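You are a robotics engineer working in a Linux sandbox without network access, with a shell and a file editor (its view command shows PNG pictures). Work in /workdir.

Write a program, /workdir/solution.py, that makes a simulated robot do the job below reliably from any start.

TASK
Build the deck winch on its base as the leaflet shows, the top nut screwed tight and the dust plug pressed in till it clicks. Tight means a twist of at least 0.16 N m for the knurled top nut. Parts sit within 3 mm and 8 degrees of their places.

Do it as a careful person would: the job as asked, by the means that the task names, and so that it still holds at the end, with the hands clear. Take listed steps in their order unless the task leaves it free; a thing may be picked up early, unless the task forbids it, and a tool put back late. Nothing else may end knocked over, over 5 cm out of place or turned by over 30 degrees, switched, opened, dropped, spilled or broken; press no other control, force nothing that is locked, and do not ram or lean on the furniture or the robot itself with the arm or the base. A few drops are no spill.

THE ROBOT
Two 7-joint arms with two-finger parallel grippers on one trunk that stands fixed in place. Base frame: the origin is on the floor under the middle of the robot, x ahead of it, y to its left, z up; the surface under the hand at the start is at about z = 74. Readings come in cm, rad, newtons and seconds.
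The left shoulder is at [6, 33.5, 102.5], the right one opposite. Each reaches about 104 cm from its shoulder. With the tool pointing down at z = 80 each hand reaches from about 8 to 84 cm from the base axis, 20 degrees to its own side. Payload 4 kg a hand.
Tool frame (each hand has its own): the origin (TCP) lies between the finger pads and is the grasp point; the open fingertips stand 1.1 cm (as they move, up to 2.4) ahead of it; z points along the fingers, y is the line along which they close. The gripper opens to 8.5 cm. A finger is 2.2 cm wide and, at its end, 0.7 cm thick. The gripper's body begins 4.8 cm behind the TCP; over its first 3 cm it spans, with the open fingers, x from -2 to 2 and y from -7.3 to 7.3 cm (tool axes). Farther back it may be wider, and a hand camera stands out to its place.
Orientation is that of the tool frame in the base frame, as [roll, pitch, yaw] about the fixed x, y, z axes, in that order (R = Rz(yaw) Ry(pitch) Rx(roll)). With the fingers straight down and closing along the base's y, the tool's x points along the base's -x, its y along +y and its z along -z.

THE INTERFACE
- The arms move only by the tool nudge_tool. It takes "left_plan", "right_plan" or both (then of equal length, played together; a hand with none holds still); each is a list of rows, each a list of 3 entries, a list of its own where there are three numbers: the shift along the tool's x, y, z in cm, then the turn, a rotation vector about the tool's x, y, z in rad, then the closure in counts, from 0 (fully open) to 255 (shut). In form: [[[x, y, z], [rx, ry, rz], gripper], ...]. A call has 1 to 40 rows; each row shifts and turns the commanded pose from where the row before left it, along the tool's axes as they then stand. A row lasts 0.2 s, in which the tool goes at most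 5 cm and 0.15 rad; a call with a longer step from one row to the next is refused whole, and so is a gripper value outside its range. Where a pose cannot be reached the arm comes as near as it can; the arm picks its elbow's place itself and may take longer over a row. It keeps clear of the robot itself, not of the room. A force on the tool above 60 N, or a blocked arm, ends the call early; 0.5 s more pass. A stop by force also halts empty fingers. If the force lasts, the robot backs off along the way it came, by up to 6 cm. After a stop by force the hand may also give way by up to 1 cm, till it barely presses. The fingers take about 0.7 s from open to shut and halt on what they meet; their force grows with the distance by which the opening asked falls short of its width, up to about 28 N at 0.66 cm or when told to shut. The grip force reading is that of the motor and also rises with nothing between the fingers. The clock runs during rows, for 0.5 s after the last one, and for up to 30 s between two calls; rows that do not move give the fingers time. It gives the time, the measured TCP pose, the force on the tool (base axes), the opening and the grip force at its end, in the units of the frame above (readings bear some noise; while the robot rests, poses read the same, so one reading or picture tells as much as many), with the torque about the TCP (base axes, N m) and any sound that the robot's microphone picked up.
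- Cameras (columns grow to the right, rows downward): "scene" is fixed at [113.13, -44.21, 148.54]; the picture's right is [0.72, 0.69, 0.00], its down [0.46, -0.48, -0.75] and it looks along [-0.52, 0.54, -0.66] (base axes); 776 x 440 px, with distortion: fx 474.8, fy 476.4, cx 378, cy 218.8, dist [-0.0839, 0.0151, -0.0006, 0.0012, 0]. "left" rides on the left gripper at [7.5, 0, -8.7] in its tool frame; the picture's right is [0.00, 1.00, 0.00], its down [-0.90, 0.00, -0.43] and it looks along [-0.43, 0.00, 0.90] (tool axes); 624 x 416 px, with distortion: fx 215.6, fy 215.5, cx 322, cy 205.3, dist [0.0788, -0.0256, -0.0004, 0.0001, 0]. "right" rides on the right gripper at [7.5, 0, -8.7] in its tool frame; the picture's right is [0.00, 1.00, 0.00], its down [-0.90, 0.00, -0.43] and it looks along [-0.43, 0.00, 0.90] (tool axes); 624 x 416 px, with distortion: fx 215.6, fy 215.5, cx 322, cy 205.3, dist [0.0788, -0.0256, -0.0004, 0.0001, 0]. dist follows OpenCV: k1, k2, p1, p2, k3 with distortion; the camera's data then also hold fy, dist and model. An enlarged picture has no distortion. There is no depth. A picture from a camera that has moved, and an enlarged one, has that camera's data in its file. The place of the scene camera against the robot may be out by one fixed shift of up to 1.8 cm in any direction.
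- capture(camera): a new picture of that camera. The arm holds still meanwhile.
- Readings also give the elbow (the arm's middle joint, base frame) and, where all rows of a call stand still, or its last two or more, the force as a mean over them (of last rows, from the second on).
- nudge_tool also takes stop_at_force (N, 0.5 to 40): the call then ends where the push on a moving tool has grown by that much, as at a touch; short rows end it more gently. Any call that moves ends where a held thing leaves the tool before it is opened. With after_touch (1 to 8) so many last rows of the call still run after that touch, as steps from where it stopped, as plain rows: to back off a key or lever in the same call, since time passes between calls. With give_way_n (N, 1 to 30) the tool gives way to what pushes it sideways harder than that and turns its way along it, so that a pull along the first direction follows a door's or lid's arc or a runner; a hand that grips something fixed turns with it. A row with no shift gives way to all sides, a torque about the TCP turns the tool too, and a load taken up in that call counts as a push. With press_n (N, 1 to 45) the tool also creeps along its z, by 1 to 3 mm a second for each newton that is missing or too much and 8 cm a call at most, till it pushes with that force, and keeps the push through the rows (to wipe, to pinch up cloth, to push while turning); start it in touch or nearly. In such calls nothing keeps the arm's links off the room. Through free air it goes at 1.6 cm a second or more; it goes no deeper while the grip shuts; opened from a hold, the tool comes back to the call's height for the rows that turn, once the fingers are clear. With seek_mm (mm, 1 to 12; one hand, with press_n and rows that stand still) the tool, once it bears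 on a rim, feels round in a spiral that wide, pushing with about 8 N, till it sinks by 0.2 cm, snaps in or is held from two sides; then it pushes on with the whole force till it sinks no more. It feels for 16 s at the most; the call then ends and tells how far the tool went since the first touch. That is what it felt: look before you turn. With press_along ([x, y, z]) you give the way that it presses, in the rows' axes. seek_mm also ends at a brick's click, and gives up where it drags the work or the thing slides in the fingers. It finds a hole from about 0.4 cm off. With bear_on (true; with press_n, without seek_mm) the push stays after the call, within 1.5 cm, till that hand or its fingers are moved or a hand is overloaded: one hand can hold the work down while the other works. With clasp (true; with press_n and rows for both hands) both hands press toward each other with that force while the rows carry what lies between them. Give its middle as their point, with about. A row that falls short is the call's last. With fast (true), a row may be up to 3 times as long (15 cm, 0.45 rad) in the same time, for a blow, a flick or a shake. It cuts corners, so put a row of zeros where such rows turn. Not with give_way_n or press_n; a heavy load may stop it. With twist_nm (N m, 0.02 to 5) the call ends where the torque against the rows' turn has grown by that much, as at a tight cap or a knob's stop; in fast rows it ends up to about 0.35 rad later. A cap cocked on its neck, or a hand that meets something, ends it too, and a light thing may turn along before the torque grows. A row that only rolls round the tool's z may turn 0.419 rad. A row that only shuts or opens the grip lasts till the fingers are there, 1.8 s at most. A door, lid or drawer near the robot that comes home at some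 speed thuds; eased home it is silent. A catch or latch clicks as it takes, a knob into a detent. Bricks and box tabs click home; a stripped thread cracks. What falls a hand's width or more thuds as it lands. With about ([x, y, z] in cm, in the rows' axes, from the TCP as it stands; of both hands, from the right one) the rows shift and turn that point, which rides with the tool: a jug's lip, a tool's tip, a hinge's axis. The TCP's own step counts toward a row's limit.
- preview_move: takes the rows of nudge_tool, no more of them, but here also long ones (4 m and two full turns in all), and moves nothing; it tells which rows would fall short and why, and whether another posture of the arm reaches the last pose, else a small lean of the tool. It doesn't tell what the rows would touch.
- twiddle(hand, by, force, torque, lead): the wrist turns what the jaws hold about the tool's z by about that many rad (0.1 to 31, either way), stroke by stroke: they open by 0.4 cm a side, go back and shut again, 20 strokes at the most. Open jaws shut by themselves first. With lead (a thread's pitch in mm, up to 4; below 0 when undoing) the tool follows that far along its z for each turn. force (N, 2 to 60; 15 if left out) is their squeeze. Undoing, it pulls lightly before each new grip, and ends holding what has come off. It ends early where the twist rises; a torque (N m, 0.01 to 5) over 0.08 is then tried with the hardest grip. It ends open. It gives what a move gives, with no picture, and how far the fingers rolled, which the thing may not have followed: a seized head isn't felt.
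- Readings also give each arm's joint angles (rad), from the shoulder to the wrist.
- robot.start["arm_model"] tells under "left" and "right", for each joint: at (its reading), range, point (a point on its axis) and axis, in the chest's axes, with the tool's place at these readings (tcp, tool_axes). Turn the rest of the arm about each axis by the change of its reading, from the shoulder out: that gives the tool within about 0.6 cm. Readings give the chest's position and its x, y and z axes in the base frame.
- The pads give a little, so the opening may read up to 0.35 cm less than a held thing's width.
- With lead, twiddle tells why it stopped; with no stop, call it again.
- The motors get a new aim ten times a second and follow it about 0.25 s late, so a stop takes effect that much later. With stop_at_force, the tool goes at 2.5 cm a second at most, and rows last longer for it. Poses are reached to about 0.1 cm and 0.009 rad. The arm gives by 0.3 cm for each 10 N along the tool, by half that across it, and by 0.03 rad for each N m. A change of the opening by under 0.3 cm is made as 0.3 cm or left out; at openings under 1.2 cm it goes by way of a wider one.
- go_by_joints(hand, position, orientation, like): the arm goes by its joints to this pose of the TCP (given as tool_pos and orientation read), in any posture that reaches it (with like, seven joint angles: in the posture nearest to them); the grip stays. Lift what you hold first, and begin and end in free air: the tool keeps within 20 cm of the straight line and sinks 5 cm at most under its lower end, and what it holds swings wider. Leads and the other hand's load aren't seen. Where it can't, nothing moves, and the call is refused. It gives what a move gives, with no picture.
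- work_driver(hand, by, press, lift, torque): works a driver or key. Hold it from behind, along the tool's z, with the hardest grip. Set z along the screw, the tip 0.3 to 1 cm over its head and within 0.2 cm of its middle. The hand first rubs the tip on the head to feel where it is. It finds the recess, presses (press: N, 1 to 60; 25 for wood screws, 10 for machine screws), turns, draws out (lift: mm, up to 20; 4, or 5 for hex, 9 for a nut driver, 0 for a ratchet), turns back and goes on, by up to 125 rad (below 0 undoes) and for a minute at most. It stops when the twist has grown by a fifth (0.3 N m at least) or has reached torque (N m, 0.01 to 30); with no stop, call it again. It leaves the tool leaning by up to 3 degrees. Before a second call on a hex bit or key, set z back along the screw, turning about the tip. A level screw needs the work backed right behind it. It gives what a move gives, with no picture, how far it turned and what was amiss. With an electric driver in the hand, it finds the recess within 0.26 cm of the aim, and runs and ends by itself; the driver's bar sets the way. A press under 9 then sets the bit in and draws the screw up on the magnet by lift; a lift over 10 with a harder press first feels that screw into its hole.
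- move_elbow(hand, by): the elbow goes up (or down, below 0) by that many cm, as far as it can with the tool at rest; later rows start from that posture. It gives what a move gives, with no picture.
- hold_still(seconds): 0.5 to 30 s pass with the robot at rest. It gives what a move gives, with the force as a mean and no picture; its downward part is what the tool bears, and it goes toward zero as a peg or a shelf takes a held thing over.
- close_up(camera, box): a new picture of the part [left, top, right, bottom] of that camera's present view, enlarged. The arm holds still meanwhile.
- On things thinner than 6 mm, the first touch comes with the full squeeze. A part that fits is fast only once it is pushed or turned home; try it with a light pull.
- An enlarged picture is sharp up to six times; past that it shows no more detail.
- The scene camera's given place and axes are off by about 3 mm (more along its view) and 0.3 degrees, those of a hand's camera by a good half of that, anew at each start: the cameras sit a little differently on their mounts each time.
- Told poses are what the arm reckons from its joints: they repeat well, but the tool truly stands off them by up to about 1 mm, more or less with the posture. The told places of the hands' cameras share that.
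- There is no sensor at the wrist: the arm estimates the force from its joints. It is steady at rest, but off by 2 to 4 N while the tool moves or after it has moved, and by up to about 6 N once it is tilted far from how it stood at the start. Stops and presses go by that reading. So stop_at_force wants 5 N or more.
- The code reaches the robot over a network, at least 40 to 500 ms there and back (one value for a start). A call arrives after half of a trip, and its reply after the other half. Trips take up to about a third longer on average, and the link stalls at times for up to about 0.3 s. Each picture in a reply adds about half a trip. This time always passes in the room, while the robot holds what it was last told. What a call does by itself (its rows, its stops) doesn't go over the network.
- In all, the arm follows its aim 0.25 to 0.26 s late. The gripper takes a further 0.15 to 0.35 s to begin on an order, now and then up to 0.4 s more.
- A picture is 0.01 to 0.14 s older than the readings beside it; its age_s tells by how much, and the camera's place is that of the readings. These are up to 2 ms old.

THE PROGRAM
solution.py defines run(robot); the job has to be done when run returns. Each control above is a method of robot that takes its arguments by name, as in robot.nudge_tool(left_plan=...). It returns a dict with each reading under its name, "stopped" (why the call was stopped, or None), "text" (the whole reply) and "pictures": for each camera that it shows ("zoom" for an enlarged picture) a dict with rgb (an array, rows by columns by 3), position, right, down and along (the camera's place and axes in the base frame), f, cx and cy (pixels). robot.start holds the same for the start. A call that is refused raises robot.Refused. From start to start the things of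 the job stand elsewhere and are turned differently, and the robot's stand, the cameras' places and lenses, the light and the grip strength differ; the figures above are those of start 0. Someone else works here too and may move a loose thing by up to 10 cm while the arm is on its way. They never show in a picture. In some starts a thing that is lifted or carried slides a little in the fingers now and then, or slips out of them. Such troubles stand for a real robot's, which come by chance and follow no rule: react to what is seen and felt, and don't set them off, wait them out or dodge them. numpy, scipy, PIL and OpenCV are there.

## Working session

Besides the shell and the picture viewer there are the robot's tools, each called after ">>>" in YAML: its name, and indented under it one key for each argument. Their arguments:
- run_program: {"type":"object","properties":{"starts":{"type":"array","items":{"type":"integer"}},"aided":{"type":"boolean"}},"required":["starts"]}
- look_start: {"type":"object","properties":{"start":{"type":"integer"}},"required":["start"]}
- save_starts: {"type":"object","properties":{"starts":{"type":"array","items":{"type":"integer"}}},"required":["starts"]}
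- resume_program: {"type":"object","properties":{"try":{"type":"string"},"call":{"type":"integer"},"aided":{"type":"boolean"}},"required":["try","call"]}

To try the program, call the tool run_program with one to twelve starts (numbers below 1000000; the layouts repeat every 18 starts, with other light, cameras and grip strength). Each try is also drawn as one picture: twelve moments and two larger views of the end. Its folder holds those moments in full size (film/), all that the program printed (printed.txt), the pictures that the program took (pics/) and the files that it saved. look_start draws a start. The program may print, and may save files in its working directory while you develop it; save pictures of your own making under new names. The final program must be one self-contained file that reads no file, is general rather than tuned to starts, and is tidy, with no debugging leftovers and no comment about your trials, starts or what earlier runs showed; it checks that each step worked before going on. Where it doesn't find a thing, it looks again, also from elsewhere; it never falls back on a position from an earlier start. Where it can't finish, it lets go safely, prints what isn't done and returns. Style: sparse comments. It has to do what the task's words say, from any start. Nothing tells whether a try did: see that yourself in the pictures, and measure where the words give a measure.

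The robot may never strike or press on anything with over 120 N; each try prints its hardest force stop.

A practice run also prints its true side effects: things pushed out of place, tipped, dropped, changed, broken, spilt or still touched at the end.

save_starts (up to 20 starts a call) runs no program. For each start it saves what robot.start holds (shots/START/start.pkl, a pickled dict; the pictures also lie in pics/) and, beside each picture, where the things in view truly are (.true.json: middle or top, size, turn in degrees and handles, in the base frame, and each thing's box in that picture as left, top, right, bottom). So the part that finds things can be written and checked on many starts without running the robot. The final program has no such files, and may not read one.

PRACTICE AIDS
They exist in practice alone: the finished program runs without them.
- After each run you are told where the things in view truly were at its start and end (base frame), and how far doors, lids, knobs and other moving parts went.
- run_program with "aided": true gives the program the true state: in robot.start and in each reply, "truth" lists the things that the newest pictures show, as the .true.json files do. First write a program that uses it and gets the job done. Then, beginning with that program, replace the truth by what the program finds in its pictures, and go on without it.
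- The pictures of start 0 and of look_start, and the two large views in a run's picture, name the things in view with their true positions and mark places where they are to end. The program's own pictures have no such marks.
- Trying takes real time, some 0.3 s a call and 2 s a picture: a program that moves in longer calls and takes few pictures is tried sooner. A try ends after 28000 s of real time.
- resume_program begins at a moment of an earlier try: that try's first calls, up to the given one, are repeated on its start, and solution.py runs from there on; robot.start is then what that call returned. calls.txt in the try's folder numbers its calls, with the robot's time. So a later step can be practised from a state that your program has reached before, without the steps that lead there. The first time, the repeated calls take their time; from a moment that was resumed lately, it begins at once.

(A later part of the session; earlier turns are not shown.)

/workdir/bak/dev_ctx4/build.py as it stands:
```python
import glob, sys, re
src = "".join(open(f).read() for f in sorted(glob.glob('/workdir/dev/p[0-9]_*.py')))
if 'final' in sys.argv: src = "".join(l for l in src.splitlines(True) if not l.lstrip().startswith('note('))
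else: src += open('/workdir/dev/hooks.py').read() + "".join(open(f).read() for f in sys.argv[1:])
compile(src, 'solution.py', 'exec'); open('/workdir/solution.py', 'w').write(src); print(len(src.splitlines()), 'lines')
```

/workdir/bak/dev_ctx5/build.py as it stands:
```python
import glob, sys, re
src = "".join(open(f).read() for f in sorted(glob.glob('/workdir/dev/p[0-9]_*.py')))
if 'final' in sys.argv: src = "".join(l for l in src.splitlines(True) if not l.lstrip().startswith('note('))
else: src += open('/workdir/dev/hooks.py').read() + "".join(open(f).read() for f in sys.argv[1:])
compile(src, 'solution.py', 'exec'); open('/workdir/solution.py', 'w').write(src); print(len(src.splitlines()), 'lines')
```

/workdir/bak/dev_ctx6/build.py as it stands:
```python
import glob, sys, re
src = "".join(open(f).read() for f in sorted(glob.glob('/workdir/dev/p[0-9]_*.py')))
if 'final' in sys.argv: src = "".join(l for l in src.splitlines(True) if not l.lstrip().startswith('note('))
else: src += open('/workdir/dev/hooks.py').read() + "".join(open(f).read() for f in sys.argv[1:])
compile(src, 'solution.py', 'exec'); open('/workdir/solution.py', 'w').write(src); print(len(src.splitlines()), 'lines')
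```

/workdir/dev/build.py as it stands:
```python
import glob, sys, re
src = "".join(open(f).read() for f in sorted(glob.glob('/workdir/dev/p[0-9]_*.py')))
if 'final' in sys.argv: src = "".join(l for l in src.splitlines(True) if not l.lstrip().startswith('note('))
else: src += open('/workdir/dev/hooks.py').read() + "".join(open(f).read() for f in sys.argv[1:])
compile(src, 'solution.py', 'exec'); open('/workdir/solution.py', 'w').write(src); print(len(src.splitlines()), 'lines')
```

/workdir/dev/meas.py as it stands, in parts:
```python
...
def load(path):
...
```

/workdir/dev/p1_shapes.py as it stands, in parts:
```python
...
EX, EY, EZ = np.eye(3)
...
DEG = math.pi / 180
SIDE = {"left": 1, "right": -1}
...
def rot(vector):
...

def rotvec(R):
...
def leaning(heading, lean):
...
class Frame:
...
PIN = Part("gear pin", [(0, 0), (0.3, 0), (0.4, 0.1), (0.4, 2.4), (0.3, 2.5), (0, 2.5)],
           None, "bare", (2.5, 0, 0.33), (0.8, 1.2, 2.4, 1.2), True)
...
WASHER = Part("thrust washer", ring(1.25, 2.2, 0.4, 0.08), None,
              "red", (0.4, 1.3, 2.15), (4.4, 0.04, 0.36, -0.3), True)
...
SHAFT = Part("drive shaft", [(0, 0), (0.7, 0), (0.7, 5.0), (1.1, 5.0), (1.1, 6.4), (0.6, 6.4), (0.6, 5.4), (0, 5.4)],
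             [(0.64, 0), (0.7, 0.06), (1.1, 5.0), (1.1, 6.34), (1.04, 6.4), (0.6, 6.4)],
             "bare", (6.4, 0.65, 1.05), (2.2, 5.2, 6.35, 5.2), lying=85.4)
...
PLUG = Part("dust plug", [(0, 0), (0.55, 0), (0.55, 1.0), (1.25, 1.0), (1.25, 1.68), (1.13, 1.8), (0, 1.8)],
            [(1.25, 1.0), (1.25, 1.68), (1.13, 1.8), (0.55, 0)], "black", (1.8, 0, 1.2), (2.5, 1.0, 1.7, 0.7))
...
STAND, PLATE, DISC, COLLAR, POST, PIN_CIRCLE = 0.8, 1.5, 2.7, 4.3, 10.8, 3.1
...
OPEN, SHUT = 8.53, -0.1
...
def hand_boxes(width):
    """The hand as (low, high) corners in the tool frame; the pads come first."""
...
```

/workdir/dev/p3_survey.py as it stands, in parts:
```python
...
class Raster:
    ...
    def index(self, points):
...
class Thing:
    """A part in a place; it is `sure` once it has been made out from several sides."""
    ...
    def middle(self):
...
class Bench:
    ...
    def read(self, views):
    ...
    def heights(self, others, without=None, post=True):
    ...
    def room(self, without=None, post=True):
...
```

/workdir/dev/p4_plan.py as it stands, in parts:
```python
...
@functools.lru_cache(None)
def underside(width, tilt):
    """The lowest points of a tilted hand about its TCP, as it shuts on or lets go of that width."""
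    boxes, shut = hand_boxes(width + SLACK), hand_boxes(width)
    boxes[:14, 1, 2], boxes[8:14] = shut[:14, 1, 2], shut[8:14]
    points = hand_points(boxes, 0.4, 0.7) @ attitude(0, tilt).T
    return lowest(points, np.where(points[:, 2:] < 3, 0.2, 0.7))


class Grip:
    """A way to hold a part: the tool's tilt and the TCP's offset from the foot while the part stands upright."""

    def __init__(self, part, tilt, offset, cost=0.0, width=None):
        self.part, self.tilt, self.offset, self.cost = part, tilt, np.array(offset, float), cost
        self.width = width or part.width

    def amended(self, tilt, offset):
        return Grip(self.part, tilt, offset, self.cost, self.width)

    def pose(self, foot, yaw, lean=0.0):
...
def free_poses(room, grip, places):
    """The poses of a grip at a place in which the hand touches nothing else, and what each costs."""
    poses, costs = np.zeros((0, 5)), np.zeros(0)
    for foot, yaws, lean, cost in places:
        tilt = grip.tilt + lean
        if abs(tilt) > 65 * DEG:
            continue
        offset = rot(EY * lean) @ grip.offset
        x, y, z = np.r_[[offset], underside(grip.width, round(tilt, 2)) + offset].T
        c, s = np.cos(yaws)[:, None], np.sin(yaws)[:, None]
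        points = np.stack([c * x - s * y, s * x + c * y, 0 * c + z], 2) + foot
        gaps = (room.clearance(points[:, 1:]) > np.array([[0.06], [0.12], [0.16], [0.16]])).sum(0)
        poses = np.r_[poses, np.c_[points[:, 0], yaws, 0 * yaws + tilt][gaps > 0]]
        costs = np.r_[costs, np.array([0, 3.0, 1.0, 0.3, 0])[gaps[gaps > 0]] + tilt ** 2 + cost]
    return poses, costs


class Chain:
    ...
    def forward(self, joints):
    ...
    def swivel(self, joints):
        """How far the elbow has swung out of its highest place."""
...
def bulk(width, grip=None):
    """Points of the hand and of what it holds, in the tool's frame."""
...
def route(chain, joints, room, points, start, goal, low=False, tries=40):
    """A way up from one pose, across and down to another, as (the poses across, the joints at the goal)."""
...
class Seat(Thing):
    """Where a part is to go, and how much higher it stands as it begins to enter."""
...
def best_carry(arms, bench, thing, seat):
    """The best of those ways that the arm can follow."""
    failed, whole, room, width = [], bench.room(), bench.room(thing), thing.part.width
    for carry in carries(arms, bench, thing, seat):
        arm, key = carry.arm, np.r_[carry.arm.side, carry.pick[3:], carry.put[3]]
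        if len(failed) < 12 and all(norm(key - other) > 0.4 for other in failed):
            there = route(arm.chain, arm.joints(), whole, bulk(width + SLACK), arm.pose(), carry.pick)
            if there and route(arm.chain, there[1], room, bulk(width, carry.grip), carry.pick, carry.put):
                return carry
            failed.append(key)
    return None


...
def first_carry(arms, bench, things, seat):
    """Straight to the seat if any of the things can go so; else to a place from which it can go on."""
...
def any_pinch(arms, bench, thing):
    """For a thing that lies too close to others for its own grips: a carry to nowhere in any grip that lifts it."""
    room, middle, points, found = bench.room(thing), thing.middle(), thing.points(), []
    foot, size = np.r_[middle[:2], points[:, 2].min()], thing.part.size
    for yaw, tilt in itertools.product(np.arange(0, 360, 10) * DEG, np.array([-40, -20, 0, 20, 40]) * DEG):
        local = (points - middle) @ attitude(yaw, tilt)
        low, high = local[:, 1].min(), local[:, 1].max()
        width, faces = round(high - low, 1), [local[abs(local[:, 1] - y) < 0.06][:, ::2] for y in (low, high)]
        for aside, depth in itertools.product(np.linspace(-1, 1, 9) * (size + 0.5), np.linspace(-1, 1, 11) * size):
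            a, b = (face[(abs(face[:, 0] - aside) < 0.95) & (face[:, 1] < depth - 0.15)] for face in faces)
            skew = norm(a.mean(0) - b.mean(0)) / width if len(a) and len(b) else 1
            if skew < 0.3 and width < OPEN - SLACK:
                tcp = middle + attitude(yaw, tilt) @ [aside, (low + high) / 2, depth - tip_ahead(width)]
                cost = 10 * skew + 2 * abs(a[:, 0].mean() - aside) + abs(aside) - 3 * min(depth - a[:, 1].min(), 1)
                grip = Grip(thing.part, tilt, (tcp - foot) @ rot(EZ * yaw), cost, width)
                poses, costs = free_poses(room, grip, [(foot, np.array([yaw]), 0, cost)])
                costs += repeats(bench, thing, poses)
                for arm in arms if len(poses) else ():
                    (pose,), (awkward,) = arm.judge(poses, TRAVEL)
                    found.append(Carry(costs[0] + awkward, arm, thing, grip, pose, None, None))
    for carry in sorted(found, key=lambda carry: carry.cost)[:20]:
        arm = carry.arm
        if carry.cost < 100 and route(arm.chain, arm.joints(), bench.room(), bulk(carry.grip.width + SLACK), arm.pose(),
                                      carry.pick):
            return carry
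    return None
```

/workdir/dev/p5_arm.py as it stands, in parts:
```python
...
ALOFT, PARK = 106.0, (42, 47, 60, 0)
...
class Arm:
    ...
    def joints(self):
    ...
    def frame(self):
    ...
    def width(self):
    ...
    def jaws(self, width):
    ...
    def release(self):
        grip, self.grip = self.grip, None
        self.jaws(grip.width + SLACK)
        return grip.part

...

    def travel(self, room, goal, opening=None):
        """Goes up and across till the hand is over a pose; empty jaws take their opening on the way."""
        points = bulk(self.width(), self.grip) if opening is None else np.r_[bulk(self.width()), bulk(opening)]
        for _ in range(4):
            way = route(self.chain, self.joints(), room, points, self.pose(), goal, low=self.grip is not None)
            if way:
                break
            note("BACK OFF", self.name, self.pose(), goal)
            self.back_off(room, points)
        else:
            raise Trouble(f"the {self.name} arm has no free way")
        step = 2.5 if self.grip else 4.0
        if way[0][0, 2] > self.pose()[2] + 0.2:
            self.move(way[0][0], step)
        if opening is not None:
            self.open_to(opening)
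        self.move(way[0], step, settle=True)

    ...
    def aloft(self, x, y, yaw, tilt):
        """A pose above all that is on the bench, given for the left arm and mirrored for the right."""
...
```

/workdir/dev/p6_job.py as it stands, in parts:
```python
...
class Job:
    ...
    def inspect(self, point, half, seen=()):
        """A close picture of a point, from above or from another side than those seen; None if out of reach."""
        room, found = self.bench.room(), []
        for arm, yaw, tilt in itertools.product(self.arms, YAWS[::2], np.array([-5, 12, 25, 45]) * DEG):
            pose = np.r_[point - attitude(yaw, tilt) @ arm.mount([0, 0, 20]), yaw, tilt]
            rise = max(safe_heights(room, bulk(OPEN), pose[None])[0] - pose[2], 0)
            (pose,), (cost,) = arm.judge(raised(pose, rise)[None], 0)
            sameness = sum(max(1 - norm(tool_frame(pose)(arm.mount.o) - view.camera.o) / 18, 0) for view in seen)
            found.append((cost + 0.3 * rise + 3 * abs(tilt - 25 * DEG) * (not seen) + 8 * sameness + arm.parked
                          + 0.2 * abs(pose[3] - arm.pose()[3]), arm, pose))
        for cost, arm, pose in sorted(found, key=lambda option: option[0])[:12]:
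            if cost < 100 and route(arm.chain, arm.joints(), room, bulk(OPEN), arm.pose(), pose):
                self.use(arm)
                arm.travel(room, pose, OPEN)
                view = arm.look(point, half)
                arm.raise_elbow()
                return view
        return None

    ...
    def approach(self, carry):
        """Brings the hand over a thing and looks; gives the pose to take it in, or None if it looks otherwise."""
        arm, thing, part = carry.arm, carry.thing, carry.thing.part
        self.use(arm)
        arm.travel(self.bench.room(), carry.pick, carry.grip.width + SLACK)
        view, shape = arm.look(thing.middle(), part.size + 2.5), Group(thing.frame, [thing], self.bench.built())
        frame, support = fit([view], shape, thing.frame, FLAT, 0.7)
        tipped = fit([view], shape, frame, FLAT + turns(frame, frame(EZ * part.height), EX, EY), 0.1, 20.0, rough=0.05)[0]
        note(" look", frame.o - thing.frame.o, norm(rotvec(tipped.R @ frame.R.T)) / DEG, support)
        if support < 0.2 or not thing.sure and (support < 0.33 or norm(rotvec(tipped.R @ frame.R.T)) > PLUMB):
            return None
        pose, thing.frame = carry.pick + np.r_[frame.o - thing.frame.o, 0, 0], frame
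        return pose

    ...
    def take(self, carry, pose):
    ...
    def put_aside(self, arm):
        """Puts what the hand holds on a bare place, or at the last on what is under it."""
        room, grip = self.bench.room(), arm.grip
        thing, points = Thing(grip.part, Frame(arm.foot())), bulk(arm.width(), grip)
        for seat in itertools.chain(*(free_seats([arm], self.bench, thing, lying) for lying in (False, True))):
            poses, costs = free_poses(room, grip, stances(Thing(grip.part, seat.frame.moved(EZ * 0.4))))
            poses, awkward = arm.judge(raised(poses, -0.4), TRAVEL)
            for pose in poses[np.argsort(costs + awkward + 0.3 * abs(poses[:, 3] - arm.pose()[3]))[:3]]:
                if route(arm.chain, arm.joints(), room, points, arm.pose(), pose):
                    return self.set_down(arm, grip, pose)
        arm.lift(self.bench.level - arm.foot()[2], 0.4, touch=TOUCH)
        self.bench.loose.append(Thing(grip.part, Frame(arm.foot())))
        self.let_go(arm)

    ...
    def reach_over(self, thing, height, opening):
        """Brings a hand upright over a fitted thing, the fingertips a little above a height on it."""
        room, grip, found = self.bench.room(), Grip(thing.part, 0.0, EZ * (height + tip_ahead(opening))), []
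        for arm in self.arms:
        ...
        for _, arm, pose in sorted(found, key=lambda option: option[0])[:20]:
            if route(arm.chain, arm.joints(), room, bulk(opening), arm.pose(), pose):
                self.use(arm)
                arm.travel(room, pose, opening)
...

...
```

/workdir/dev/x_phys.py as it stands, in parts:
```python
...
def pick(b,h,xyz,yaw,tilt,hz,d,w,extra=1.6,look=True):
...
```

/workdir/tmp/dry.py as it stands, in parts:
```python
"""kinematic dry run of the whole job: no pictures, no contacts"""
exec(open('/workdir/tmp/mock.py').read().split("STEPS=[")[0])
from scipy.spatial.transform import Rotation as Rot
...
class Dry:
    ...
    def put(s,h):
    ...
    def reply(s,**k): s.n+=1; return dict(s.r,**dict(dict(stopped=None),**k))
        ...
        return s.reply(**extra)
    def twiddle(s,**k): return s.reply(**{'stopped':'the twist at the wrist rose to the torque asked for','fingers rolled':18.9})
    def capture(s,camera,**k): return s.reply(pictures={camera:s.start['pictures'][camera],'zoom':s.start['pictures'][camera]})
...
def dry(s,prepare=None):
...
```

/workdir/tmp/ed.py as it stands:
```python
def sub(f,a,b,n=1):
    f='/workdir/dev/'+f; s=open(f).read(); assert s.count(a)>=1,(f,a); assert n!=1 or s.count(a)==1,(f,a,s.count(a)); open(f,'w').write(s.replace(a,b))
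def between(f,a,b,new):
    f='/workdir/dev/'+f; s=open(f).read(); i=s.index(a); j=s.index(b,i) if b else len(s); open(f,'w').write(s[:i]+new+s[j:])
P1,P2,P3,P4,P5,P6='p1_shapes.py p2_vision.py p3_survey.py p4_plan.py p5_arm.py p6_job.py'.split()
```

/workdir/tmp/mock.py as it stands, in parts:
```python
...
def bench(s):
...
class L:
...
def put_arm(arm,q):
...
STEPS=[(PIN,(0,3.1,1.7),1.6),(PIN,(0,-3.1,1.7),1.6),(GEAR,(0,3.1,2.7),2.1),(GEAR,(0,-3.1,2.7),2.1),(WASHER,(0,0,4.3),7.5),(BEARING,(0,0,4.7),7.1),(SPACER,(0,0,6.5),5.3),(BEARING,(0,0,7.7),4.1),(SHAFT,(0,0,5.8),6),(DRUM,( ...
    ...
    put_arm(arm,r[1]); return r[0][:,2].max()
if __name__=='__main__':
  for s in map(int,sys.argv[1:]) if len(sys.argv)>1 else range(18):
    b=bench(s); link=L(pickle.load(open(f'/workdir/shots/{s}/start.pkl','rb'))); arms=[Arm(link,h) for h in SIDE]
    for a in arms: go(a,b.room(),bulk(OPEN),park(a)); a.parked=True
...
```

```bash
cd /workdir && cat > tmp/t67.py <<'E'
"""fallen parts rolled against something: can they be taken?"""
exec(open('/workdir/tmp/mock.py').read().split("STEPS=[")[0])
cv2.setNumThreads(1)
def go(arm,room,goal): put_arm(arm,route(arm.chain,arm.joints(),room,bulk(OPEN),arm.pose(),goal)[1])
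def case(seed):
    rng=np.random.default_rng(seed); s=int(rng.integers(18)); b=bench(s); b.fixed=b.others.copy(); link=L(pickle.load(open(f'/workdir/shots/{s}/start.pkl','rb'))); arms=[Arm(link,h) for h in SIDE]
    for a in arms: go(a,b.room(),a.aloft(*PARK)); a.parked=True
    i=int(rng.choice([0,1,0,1,2,3,4,5,6,7,8,10,11,11]))
    for st in STEPS[:i+1]:
        old=[t for t in b.loose if t.part is st.part][0]; b.loose.remove(old); seat=Seat(st.part,Frame(b.base([0,st.y,st.home])),st.entry-st.home)
        if st is not STEPS[i]: b.fitted.append(seat)
    part=seat.part; lean={PIN:[90],SHAFT:[85.4],PLUG:[50,180],WASHER:[0]}.get(part,[0,90]); R=leaning(rng.uniform(0,6.28),rng.choice(lean)*DEG)
    ground=b.heights(b.others); P=(part.cloud-EZ*part.height/2)@R.T
    def rest(xy): return (ground.take(b.raster.index(P+np.r_[xy,0]))-P[:,2]).max()
    flat=-P[:,2].min()
    for _ in range(200):
        k=rng.random(); xy=old.frame.o[:2]*(1-k)+b.base.o[:2]*k+rng.normal(size=2); z=rest(xy)
        if min(abs(z-flat-b.level-h) for h in (0,PLATE,DISC))>0.06 or abs(ground.take(b.raster.index(np.r_[xy,0][None]))[0]-(z-flat))>0.06: continue
        d=rot(EZ*rng.uniform(0,6.28))[:2,0]*0.05
        for n in range(200):
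            if abs(rest(xy+d)-z)>0.06: break
            xy=xy+d
        if n<199 and rest(xy+d)>z: break
    t=Thing(part,Frame(np.r_[xy,z]-R[:,2]*part.height/2,R),True); b.loose.append(t)
    return s,b,arms,t,seat
def desc(c,seat): return None if c is None else f"{c.arm.name[0]} c{c.cost:.1f} w{c.grip.width} pick {(c.pick[3:]/DEG).round()} {'direct' if c.seat is seat else 'PINCH' if c.seat is None else 'relay %d'%round(math.acos(c.seat.frame.R[2,2])/DEG)}"
if __name__=='__main__':
    for seed in eval(sys.argv[1]):
        s,b,arms,t,seat=case(seed); t0=time.time(); c=first_carry(arms,b,[t],seat); t1=time.time(); c=c or any_pinch(arms,b,t)
        print(seed,'L',s,t.part.name,(t.middle()-b.base.o).round(1),round(math.acos(np.clip(t.frame.R[2,2],-1,1))/DEG),desc(c,seat),round(t1-t0),round(time.time()-t1),flush=True)
E
(timeout 500 python3 tmp/t67.py "range(0,70)" > tmp/o_a.txt 2>&1 &); timeout 500 python3 tmp/t67.py "range(70,140)" > tmp/o_b.txt 2>&1; sleep 5; cat tmp/o_a.txt tmp/o_b.txt | awk '{k="None"; if($0~/direct/)k="direct"; if($0~/relay/)k="relay"; if($0~/PINCH/)k="pinch"; c[$4" "$5" "k]++} END{for(x in c)print x,c[x]}' | sort; cat tmp/o_a.txt tmp/o_b.txt | grep -E "None|PINCH|Error"
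```

```text
bearing spacer direct 13
drive shaft direct 3
drive shaft pinch 3
drive shaft relay 4
dust plug direct 2
dust plug pinch 12
dust plug relay 10
gear [ direct 2
gear [ pinch 1
gear [ relay 1
gear [-0.1 direct 1
gear [-0.6 direct 1
gear [-3. direct 1
gear [-3.1 pinch 1
gear [-3.2 direct 1
gear [-3.4 direct 1
gear [-3.4 pinch 1
gear [-6.2 pinch 1
gear [-8.1 direct 1
gear [-8.4 direct 1
gear [0.5 pinch 1
gear [1.9 direct 1
gear [3.7 direct 1
gear [4.8 relay 1
gear [8.6 direct 1
gear pin None 7
gear pin pinch 6
gear pin relay 17
roller bearing direct 18
roller bearing pinch 1
roller bearing relay 3
thrust washer direct 7
top nut direct 12
top nut pinch 1
top nut relay 2
2 L 15 gear pin [-3.9 15.1  0.4] 90 None 6 0
3 L 14 gear pin [1.7 2.4 3.1] 90 None 6 0
13 L 16 dust plug [-21.2   2.1   1. ] 50 l c2.4 w2.4 pick [180.   0.] PINCH 5 1
18 L 16 gear [ 8.6 -5.4  1.4] 90 l c1.1 w1.3 pick [170.  20.] PINCH 5 1
21 L 5 drive shaft [-17.9 -14.3   1. ] 85 r c2.2 w6.6 pick [-210.  -40.] PINCH 4 0
25 L 9 gear pin [ 1.4 -7.5  0.4] 90 r c3.9 w2.5 pick [-270.    0.] PINCH 6 0
31 L 9 dust plug [-3.3 19.4  0.9] 180 l c0.4 w2.5 pick [180.   0.] PINCH 3 1
32 L 15 gear pin [-5.5  3.4  1.9] 90 None 6 0
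36 L 6 gear pin [6.9 7.7 0.4] 90 r c1.8 w2.6 pick [-120.    0.] PINCH 6 0
44 L 12 gear pin [-7.5  4.4  0.4] 90 r c4.2 w2.5 pick [-180.    0.] PINCH 6 0
47 L 1 drive shaft [  6.9 -13.2   1. ] 85 r c-1.5 w6.6 pick [-190.    0.] PINCH 4 0
50 L 14 top nut [-19.1  -7.7   2.2] 90 l c-2.8 w1.4 pick [210. -20.] PINCH 5 0
51 L 6 dust plug [17.2  2.1  1. ] 50 r c3.9 w2.5 pick [-170.   40.] PINCH 4 1
53 L 13 gear pin [-9.  16.5  0.4] 90 l c2.7 w2.6 pick [0. 0.] PINCH 6 0
58 L 9 gear [-3.4 18.9  1.4] 90 l c-0.2 w3.0 pick [120.   0.] PINCH 6 0
64 L 9 dust plug [4.1 8.3 1. ] 50 l c1.1 w2.5 pick [270.   0.] PINCH 5 1
66 L 16 dust plug [-8.4  2.2  0.9] 180 l c0.8 w2.5 pick [0. 0.] PINCH 3 1
75 L 11 gear pin [-5.2  3.1  1.9] 90 r c2.0 w2.5 pick [-30.   0.] PINCH 6 0
87 L 11 roller bearing [ 20.9 -17.9   1.8] 90 r c2.6 w1.9 pick [-170.   20.] PINCH 6 0
93 L 17 dust plug [6.1 8.4 1. ] 50 l c-0.9 w2.5 pick [260.   0.] PINCH 5 1
98 L 6 dust plug [8.3 3.9 0.9] 180 r c2.1 w2.5 pick [-180.    0.] PINCH 3 1
101 L 5 dust plug [-8.  -7.9  1. ] 50 l c-1.0 w2.5 pick [200.   0.] PINCH 5 1
103 L 9 gear [-3.1 26.4  1.4] 90 l c-2.1 w1.2 pick [170.   0.] PINCH 5 1
110 L 10 dust plug [ 4.8 -8.4  1. ] 50 r c4.3 w2.5 pick [-270.  -40.] PINCH 5 1
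111 L 8 gear pin [-4.  14.4  0.4] 90 l c0.9 w2.5 pick [150.   0.] PINCH 6 0
112 L 3 gear pin [-1.  -2.2  3.1] 90 None 6 0
113 L 5 gear pin [-8.1  1.5  0.4] 90 None 6 0
116 L 4 gear pin [8.1 1.2 0.4] 90 None 6 0
118 L 7 dust plug [-6.3  8.4  1. ] 50 r c-0.4 w2.4 pick [-70.   0.] PINCH 5 1
124 L 15 drive shaft [-3.2 -1.1  3.7] 85 r c0.2 w6.5 pick [-170.    0.] PINCH 4 0
129 L 9 gear [-6.2  3.1  2.9] 90 r c-0.0 w3.0 pick [-80.   0.] PINCH 5 0
132 L 15 gear pin [-1.3  8.7  0.4] 90 None 6 0
133 L 9 dust plug [3.9 8.3 1. ] 50 l c1.4 w2.5 pick [270.   0.] PINCH 5 1
134 L 14 dust plug [-0.  -8.2  1. ] 50 l c2.2 w2.5 pick [90.  0.] PINCH 5 1
139 L 7 gear [0.5 8.5 1.4] 90 r c0.8 w1.3 pick [-60.   0.] PINCH 5 0
```

```bash
cd /workdir && cat > tmp/e1.py <<'E'
exec(open('/workdir/tmp/ed.py').read())
sub(P4,'''    for yaw, tilt in itertools.product(np.arange(0, 360, 10) * DEG, np.array([-40, -20, 0, 20, 40]) * DEG):
''','''    yaws = math.atan2(thing.frame.R[1, 2], thing.frame.R[0, 2]) + np.arange(0, 360, 10) * DEG
    for yaw, tilt in itertools.product(yaws, np.arange(-45, 46, 15) * DEG):
''')
E
python3 tmp/e1.py; python3 tmp/t67.py "[2,3,32,112,113,116,132,13,21,25,36,58,129]"
```

```text
2 L 15 gear pin [-3.9 15.1  0.4] 90 l c4.4 w2.6 pick [7. 0.] PINCH 5 1
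3 L 14 gear pin [1.7 2.4 3.1] 90 None 6 1
32 L 15 gear pin [-5.5  3.4  1.9] 90 r c4.3 w2.6 pick [-54.   0.] PINCH 6 1
112 L 3 gear pin [-1.  -2.2  3.1] 90 None 5 1
113 L 5 gear pin [-8.1  1.5  0.4] 90 None 5 1
116 L 4 gear pin [8.1 1.2 0.4] 90 None 5 1
132 L 15 gear pin [-1.3  8.7  0.4] 90 None 5 1
13 L 16 dust plug [-21.2   2.1   1. ] 50 l c4.2 w2.5 pick [168. -15.] PINCH 4 1
21 L 5 drive shaft [-17.9 -14.3   1. ] 85 r c2.0 w6.6 pick [-212.  -45.] PINCH 4 0
25 L 9 gear pin [ 1.4 -7.5  0.4] 90 r c3.9 w2.5 pick [-270.    0.] PINCH 5 1
36 L 6 gear pin [6.9 7.7 0.4] 90 r c0.6 w2.5 pick [-127.    0.] PINCH 6 1
58 L 9 gear [-3.4 18.9  1.4] 90 l c-2.1 w1.2 pick [47.  0.] PINCH 5 1
129 L 9 gear [-6.2  3.1  2.9] 90 l c-2.1 w1.2 pick [174.   0.] PINCH 5 1
```

```bash
cd /workdir && cat > tmp/t68.py <<'E'
exec(open('/workdir/tmp/t67.py').read().split("if __name__")[0])
for seed in (3,112,113,116,132):
    s,b,arms,t,seat=case(seed); out=[]
    for SLACK in (1.0,0.6,0.4,0.2):
        underside.cache_clear(); out.append(desc(any_pinch(arms,b,t),seat))
    print(seed,(t.middle()-b.base.o).round(1),round(math.atan2(t.frame.R[1,2],t.frame.R[0,2])/DEG),out)
E
python3 tmp/t68.py
```

```text
3 [1.7 2.4 3.1] 85 [None, None, None, None]
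112 [-1.  -2.2  3.1] -56 [None, None, None, None]
113 [-8.1  1.5  0.4] 54 [None, 'l c6.5 w2.6 pick [-16.   0.] PINCH', 'l c6.5 w2.6 pick [-16.   0.] PINCH', 'l c6.5 w2.6 pick [-16.   0.] PINCH']
116 [8.1 1.2 0.4] -44 [None, 'r c5.8 w0.8 pick [-224.    0.] PINCH', 'r c4.9 w0.8 pick [-224.   15.] PINCH', 'r c3.8 w0.8 pick [-224.    0.] PINCH']
132 [-1.3  8.7  0.4] -70 [None, None, None, None]
```

```bash
cd /workdir && cat > tmp/e1.py <<'E'
exec(open('/workdir/tmp/ed.py').read())
sub(P4,'''cost=0.0, width=None):
        self.part, self.tilt, self.offset, self.cost = part, tilt, np.array(offset, float), cost
        self.width = width or part.width

    def amended(self, tilt, offset):
        return Grip(self.part, tilt, offset, self.cost, self.width)
''','''cost=0.0, jaws=None):
        self.part, self.tilt, self.offset, self.cost = part, tilt, np.array(offset, float), cost
        self.width, self.opening = jaws or (part.width, part.width + SLACK)

    def amended(self, tilt, offset):
        return Grip(self.part, tilt, offset, self.cost, (self.width, self.opening))
''')
sub(P4,'''def underside(width, tilt):
    """The lowest points of a tilted hand about its TCP, as it shuts on or lets go of that width."""
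    boxes, shut = hand_boxes(width + SLACK), hand_boxes(width)''','''def underside(width, opening, tilt):
    """The lowest points of a tilted hand about its TCP, as it shuts on or lets go of that width."""
    boxes, shut = hand_boxes(opening), hand_boxes(width)''')
sub(P4,"underside(grip.width, round(tilt, 2))","underside(grip.width, grip.opening, round(tilt, 2))")
sub(P4,"(tcp - foot) @ rot(EZ * yaw), cost, width)","(tcp - foot) @ rot(EZ * yaw), cost, (width, width + 0.6))")
sub(P4,'''        if carry.cost < 100 and route(arm.chain, arm.joints(), bench.room(), bulk(carry.grip.width + SLACK), arm.pose(),
                                      carry.pick):''','''        if carry.cost < 100 and arm.way(bench.room(), bulk(carry.grip.opening), carry.pick):''')
sub(P4,'''    failed, whole, room, width = [], bench.room(), bench.room(thing), thing.part.width
''','''    failed, whole, room = [], bench.room(), bench.room(thing)
''')
sub(P4,'''            there = route(arm.chain, arm.joints(), whole, bulk(width + SLACK), arm.pose(), carry.pick)
            if there and route(arm.chain, there[1], room, bulk(width, carry.grip), carry.pick, carry.put):''','''            there = arm.way(whole, bulk(carry.grip.opening), carry.pick)
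            if there and route(arm.chain, there[1], room, bulk(carry.grip.width, carry.grip), carry.pick, carry.put):''')
sub(P5,"self.jaws(grip.width + SLACK)","self.jaws(grip.opening)")
sub(P5,'''    def travel(self, room''','''    def way(self, room, points, goal, low=False):
        return route(self.chain, self.joints(), room, points, self.pose(), goal, low)

    def travel(self, room''')
sub(P5,"way = route(self.chain, self.joints(), room, points, self.pose(), goal, low=self.grip is not None)","way = self.way(room, points, goal, low=self.grip is not None)")
sub(P6,"route(arm.chain, arm.joints(), room, bulk(OPEN), arm.pose(), pose)","arm.way(room, bulk(OPEN), pose)")
sub(P6,"route(arm.chain, arm.joints(), room, points, arm.pose(), pose)","arm.way(room, points, pose)")
sub(P6,"route(arm.chain, arm.joints(), room, bulk(opening), arm.pose(), pose)","arm.way(room, bulk(opening), pose)")
sub(P6,"carry.pick, carry.grip.width + SLACK)","carry.pick, carry.grip.opening)")
E
python3 tmp/e1.py; python3 tmp/t67.py "[113,116,13]"; python3 tmp/dry.py 6 2>&1 | cut -c1-190 | tail -20
```

```text
113 L 5 gear pin [-8.1  1.5  0.4] 90 l c6.5 w2.6 pick [-16.   0.] PINCH 5 1
116 L 4 gear pin [8.1 1.2 0.4] 90 r c5.8 w0.8 pick [-224.    0.] PINCH 5 1
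13 L 16 dust plug [-21.2   2.1   1. ] 50 l c4.0 w2.5 pick [168. -30.] PINCH 4 1
    self.survey()
    ~~~~~~~~~~~^^
  File "/workdir/dev/p6_job.py", line 43, in survey
    self.clear_hands()
    ~~~~~~~~~~~~~~~~^^
  File "/workdir/dev/p6_job.py", line 38, in clear_hands
    arm.park(None if self.bench.others is None else self.bench.room())
    ~~~~~~~~^^^^^^^^^^^^^^^^^^^^^^^^^^^^^^^^^^^^^^^^^^^^^^^^^^^^^^^^^^
  File "/workdir/dev/p5_arm.py", line 189, in park
    self.raise_elbow()
    ~~~~~~~~~~~~~~~~^^
  File "/workdir/dev/p5_arm.py", line 115, in raise_elbow
    self.call("move_elbow", hand=self.name, by=30)
    ~~~~~~~~~^^^^^^^^^^^^^^^^^^^^^^^^^^^^^^^^^^^^^
  File "/workdir/dev/p5_arm.py", line 71, in call
    reply = self.link.call(control, **arguments)
  File "/workdir/dev/p5_arm.py", line 16, in call
    reply = getattr(self.robot, control)(**arguments)
            ~~~~~~~^^^^^^^^^^^^^^^^^^^^^
AttributeError: 'Dry' object has no attribute 'move_elbow'
```

```bash
cd /workdir && python3 - <<'E'
s=open('/workdir/tmp/dry.py').read()
s=s.replace("    def twiddle(s,","""    def move_elbow(s,hand,by):
        c=s.chain[hand]; goal=c.forward(s.q[hand])[0]; s0=c.swivel(s.q[hand])
        for _ in range(100):
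            tool,P,A=c.forward(s.q[hand]); J=np.r_[np.cross(A,tool.o-P).T/100,A.T]; n=np.linalg.svd(J)[2][-1]
            q=max((s.q[hand]+k*0.03*n for k in (-1,0,1)),key=lambda q:c.forward(q)[1][3][2])
            tool=c.forward(q)[0]; s.q[hand]=q+J.T@np.linalg.solve(J@J.T+1e-6*np.eye(6),np.r_[(goal.o-tool.o)/100,rotvec(goal.R@tool.R.T)])
        s.put(hand); print('   elbow',hand,round(s0/DEG),round(c.swivel(s.q[hand])/DEG)); return s.reply()
    def twiddle(s,""")
open('/workdir/tmp/dry.py','w').write(s)
E
python3 tmp/dry.py 6 2>&1 | cut -c1-190 | tail -40
```

```text
   elbow right 21 1
   take gear pin left [72.302 14.366 74.95 ] cost 4.25 grip [-0.851  0.     3.721] -12.0 pick [285. -12.] put [62.053 -8.052 79.221] [285. -12.] direct
   take gear pin right [75.537  6.084 74.95 ] cost 6.62 grip [-1.439  0.     3.73 ] -36.0 pick [-285.  -36.] put [ 62.258 -16.513  79.23 ] [-270.  -36.] direct
Trouble: test.
   take gear pin right [50.2  -7.2  74.95] cost 2.9 grip [-0.7    0.     3.648] 0.0 pick [-270.    0.] put [ 62.258 -15.775  79.148] [-270.    0.] direct
   take gear right [45.605 -2.405 74.3  ] cost 1.98 grip [-0.497  0.     2.787] -12.0 pick [-90. -12.] put [62.273 -8.378 79.187] [-90. -12.] direct
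   take gear left [64.001 30.701 74.3  ] cost 0.3 grip [0.    0.    2.639] 0.0 pick [60.  0.] put [40.6    0.    76.339] [60.  0.] 
   take gear right [40.6 -0.  74.3] cost 2.35 grip [-0.497  0.     2.787] -12.0 pick [-270.  -12.] put [ 62.258 -15.571  79.187] [-270.  -12.] direct
   take thrust washer left [64.108 17.987 74.7  ] cost 5.71 grip [ 0.46  -0.     1.864] 12.0 pick [180.  12.] put [ 62.147 -11.53   79.864] [105.  12.] direct
   take roller bearing right [43.497 11.277 74.6  ] cost 1.05 grip [0.    0.    2.666] 0.0 pick [-60.   0.] put [ 62.266 -11.975  81.066] [-60.   0.] direct
Trouble: test.
   take roller bearing right [47.6 -2.6 74.6] cost 0.3 grip [0.    0.    2.666] 0.0 pick [-60.   0.] put [ 62.266 -11.975  81.066] [-60.   0.] direct
   take bearing spacer left [66.293 11.82  74.3  ] cost 2.56 grip [-0.201  0.     2.671] 12.0 pick [135.  12.] put [ 62.408 -12.117  82.871] [135.  12.] direct
   take roller bearing left [46.951 19.274 74.6  ] cost 1.63 grip [0.139 0.    2.688] 12.0 pick [105.  12.] put [ 62.168 -11.876  84.088] [135.  12.] direct
   take drive shaft right [ 47.698 -13.205  76.9  ] cost 0.3 grip [0.    0.    7.625] 0.0 pick [-60.   0.] put [ 62.266 -11.975  87.125] [-60.   0.] direct
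   take drum right [ 62.25  -47.358  77.175] cost 0.3 grip [0.    0.    6.455] 0.0 pick [-60.   0.] put [ 62.266 -11.975  82.955] [-60.   0.] direct
   take top nut right [ 54.151 -30.544  74.4  ] cost 0.24 grip [0.    0.    2.448] 0.0 pick [-150.    0.] put [ 62.266 -11.975  86.648] [-150.    0.] direct
   take dust plug right [70.738 -8.663 74.6  ] cost 3.92 grip [-0.7    0.     3.109] 0.0 pick [-180.    0.] put [ 62.966 -11.975  88.259] [-180.    0.] direct
layout 6 calls 355 clock 648 cpu 9.8
```

```bash
cd /workdir && python3 dev/build.py
```

```text
1773 lines
```

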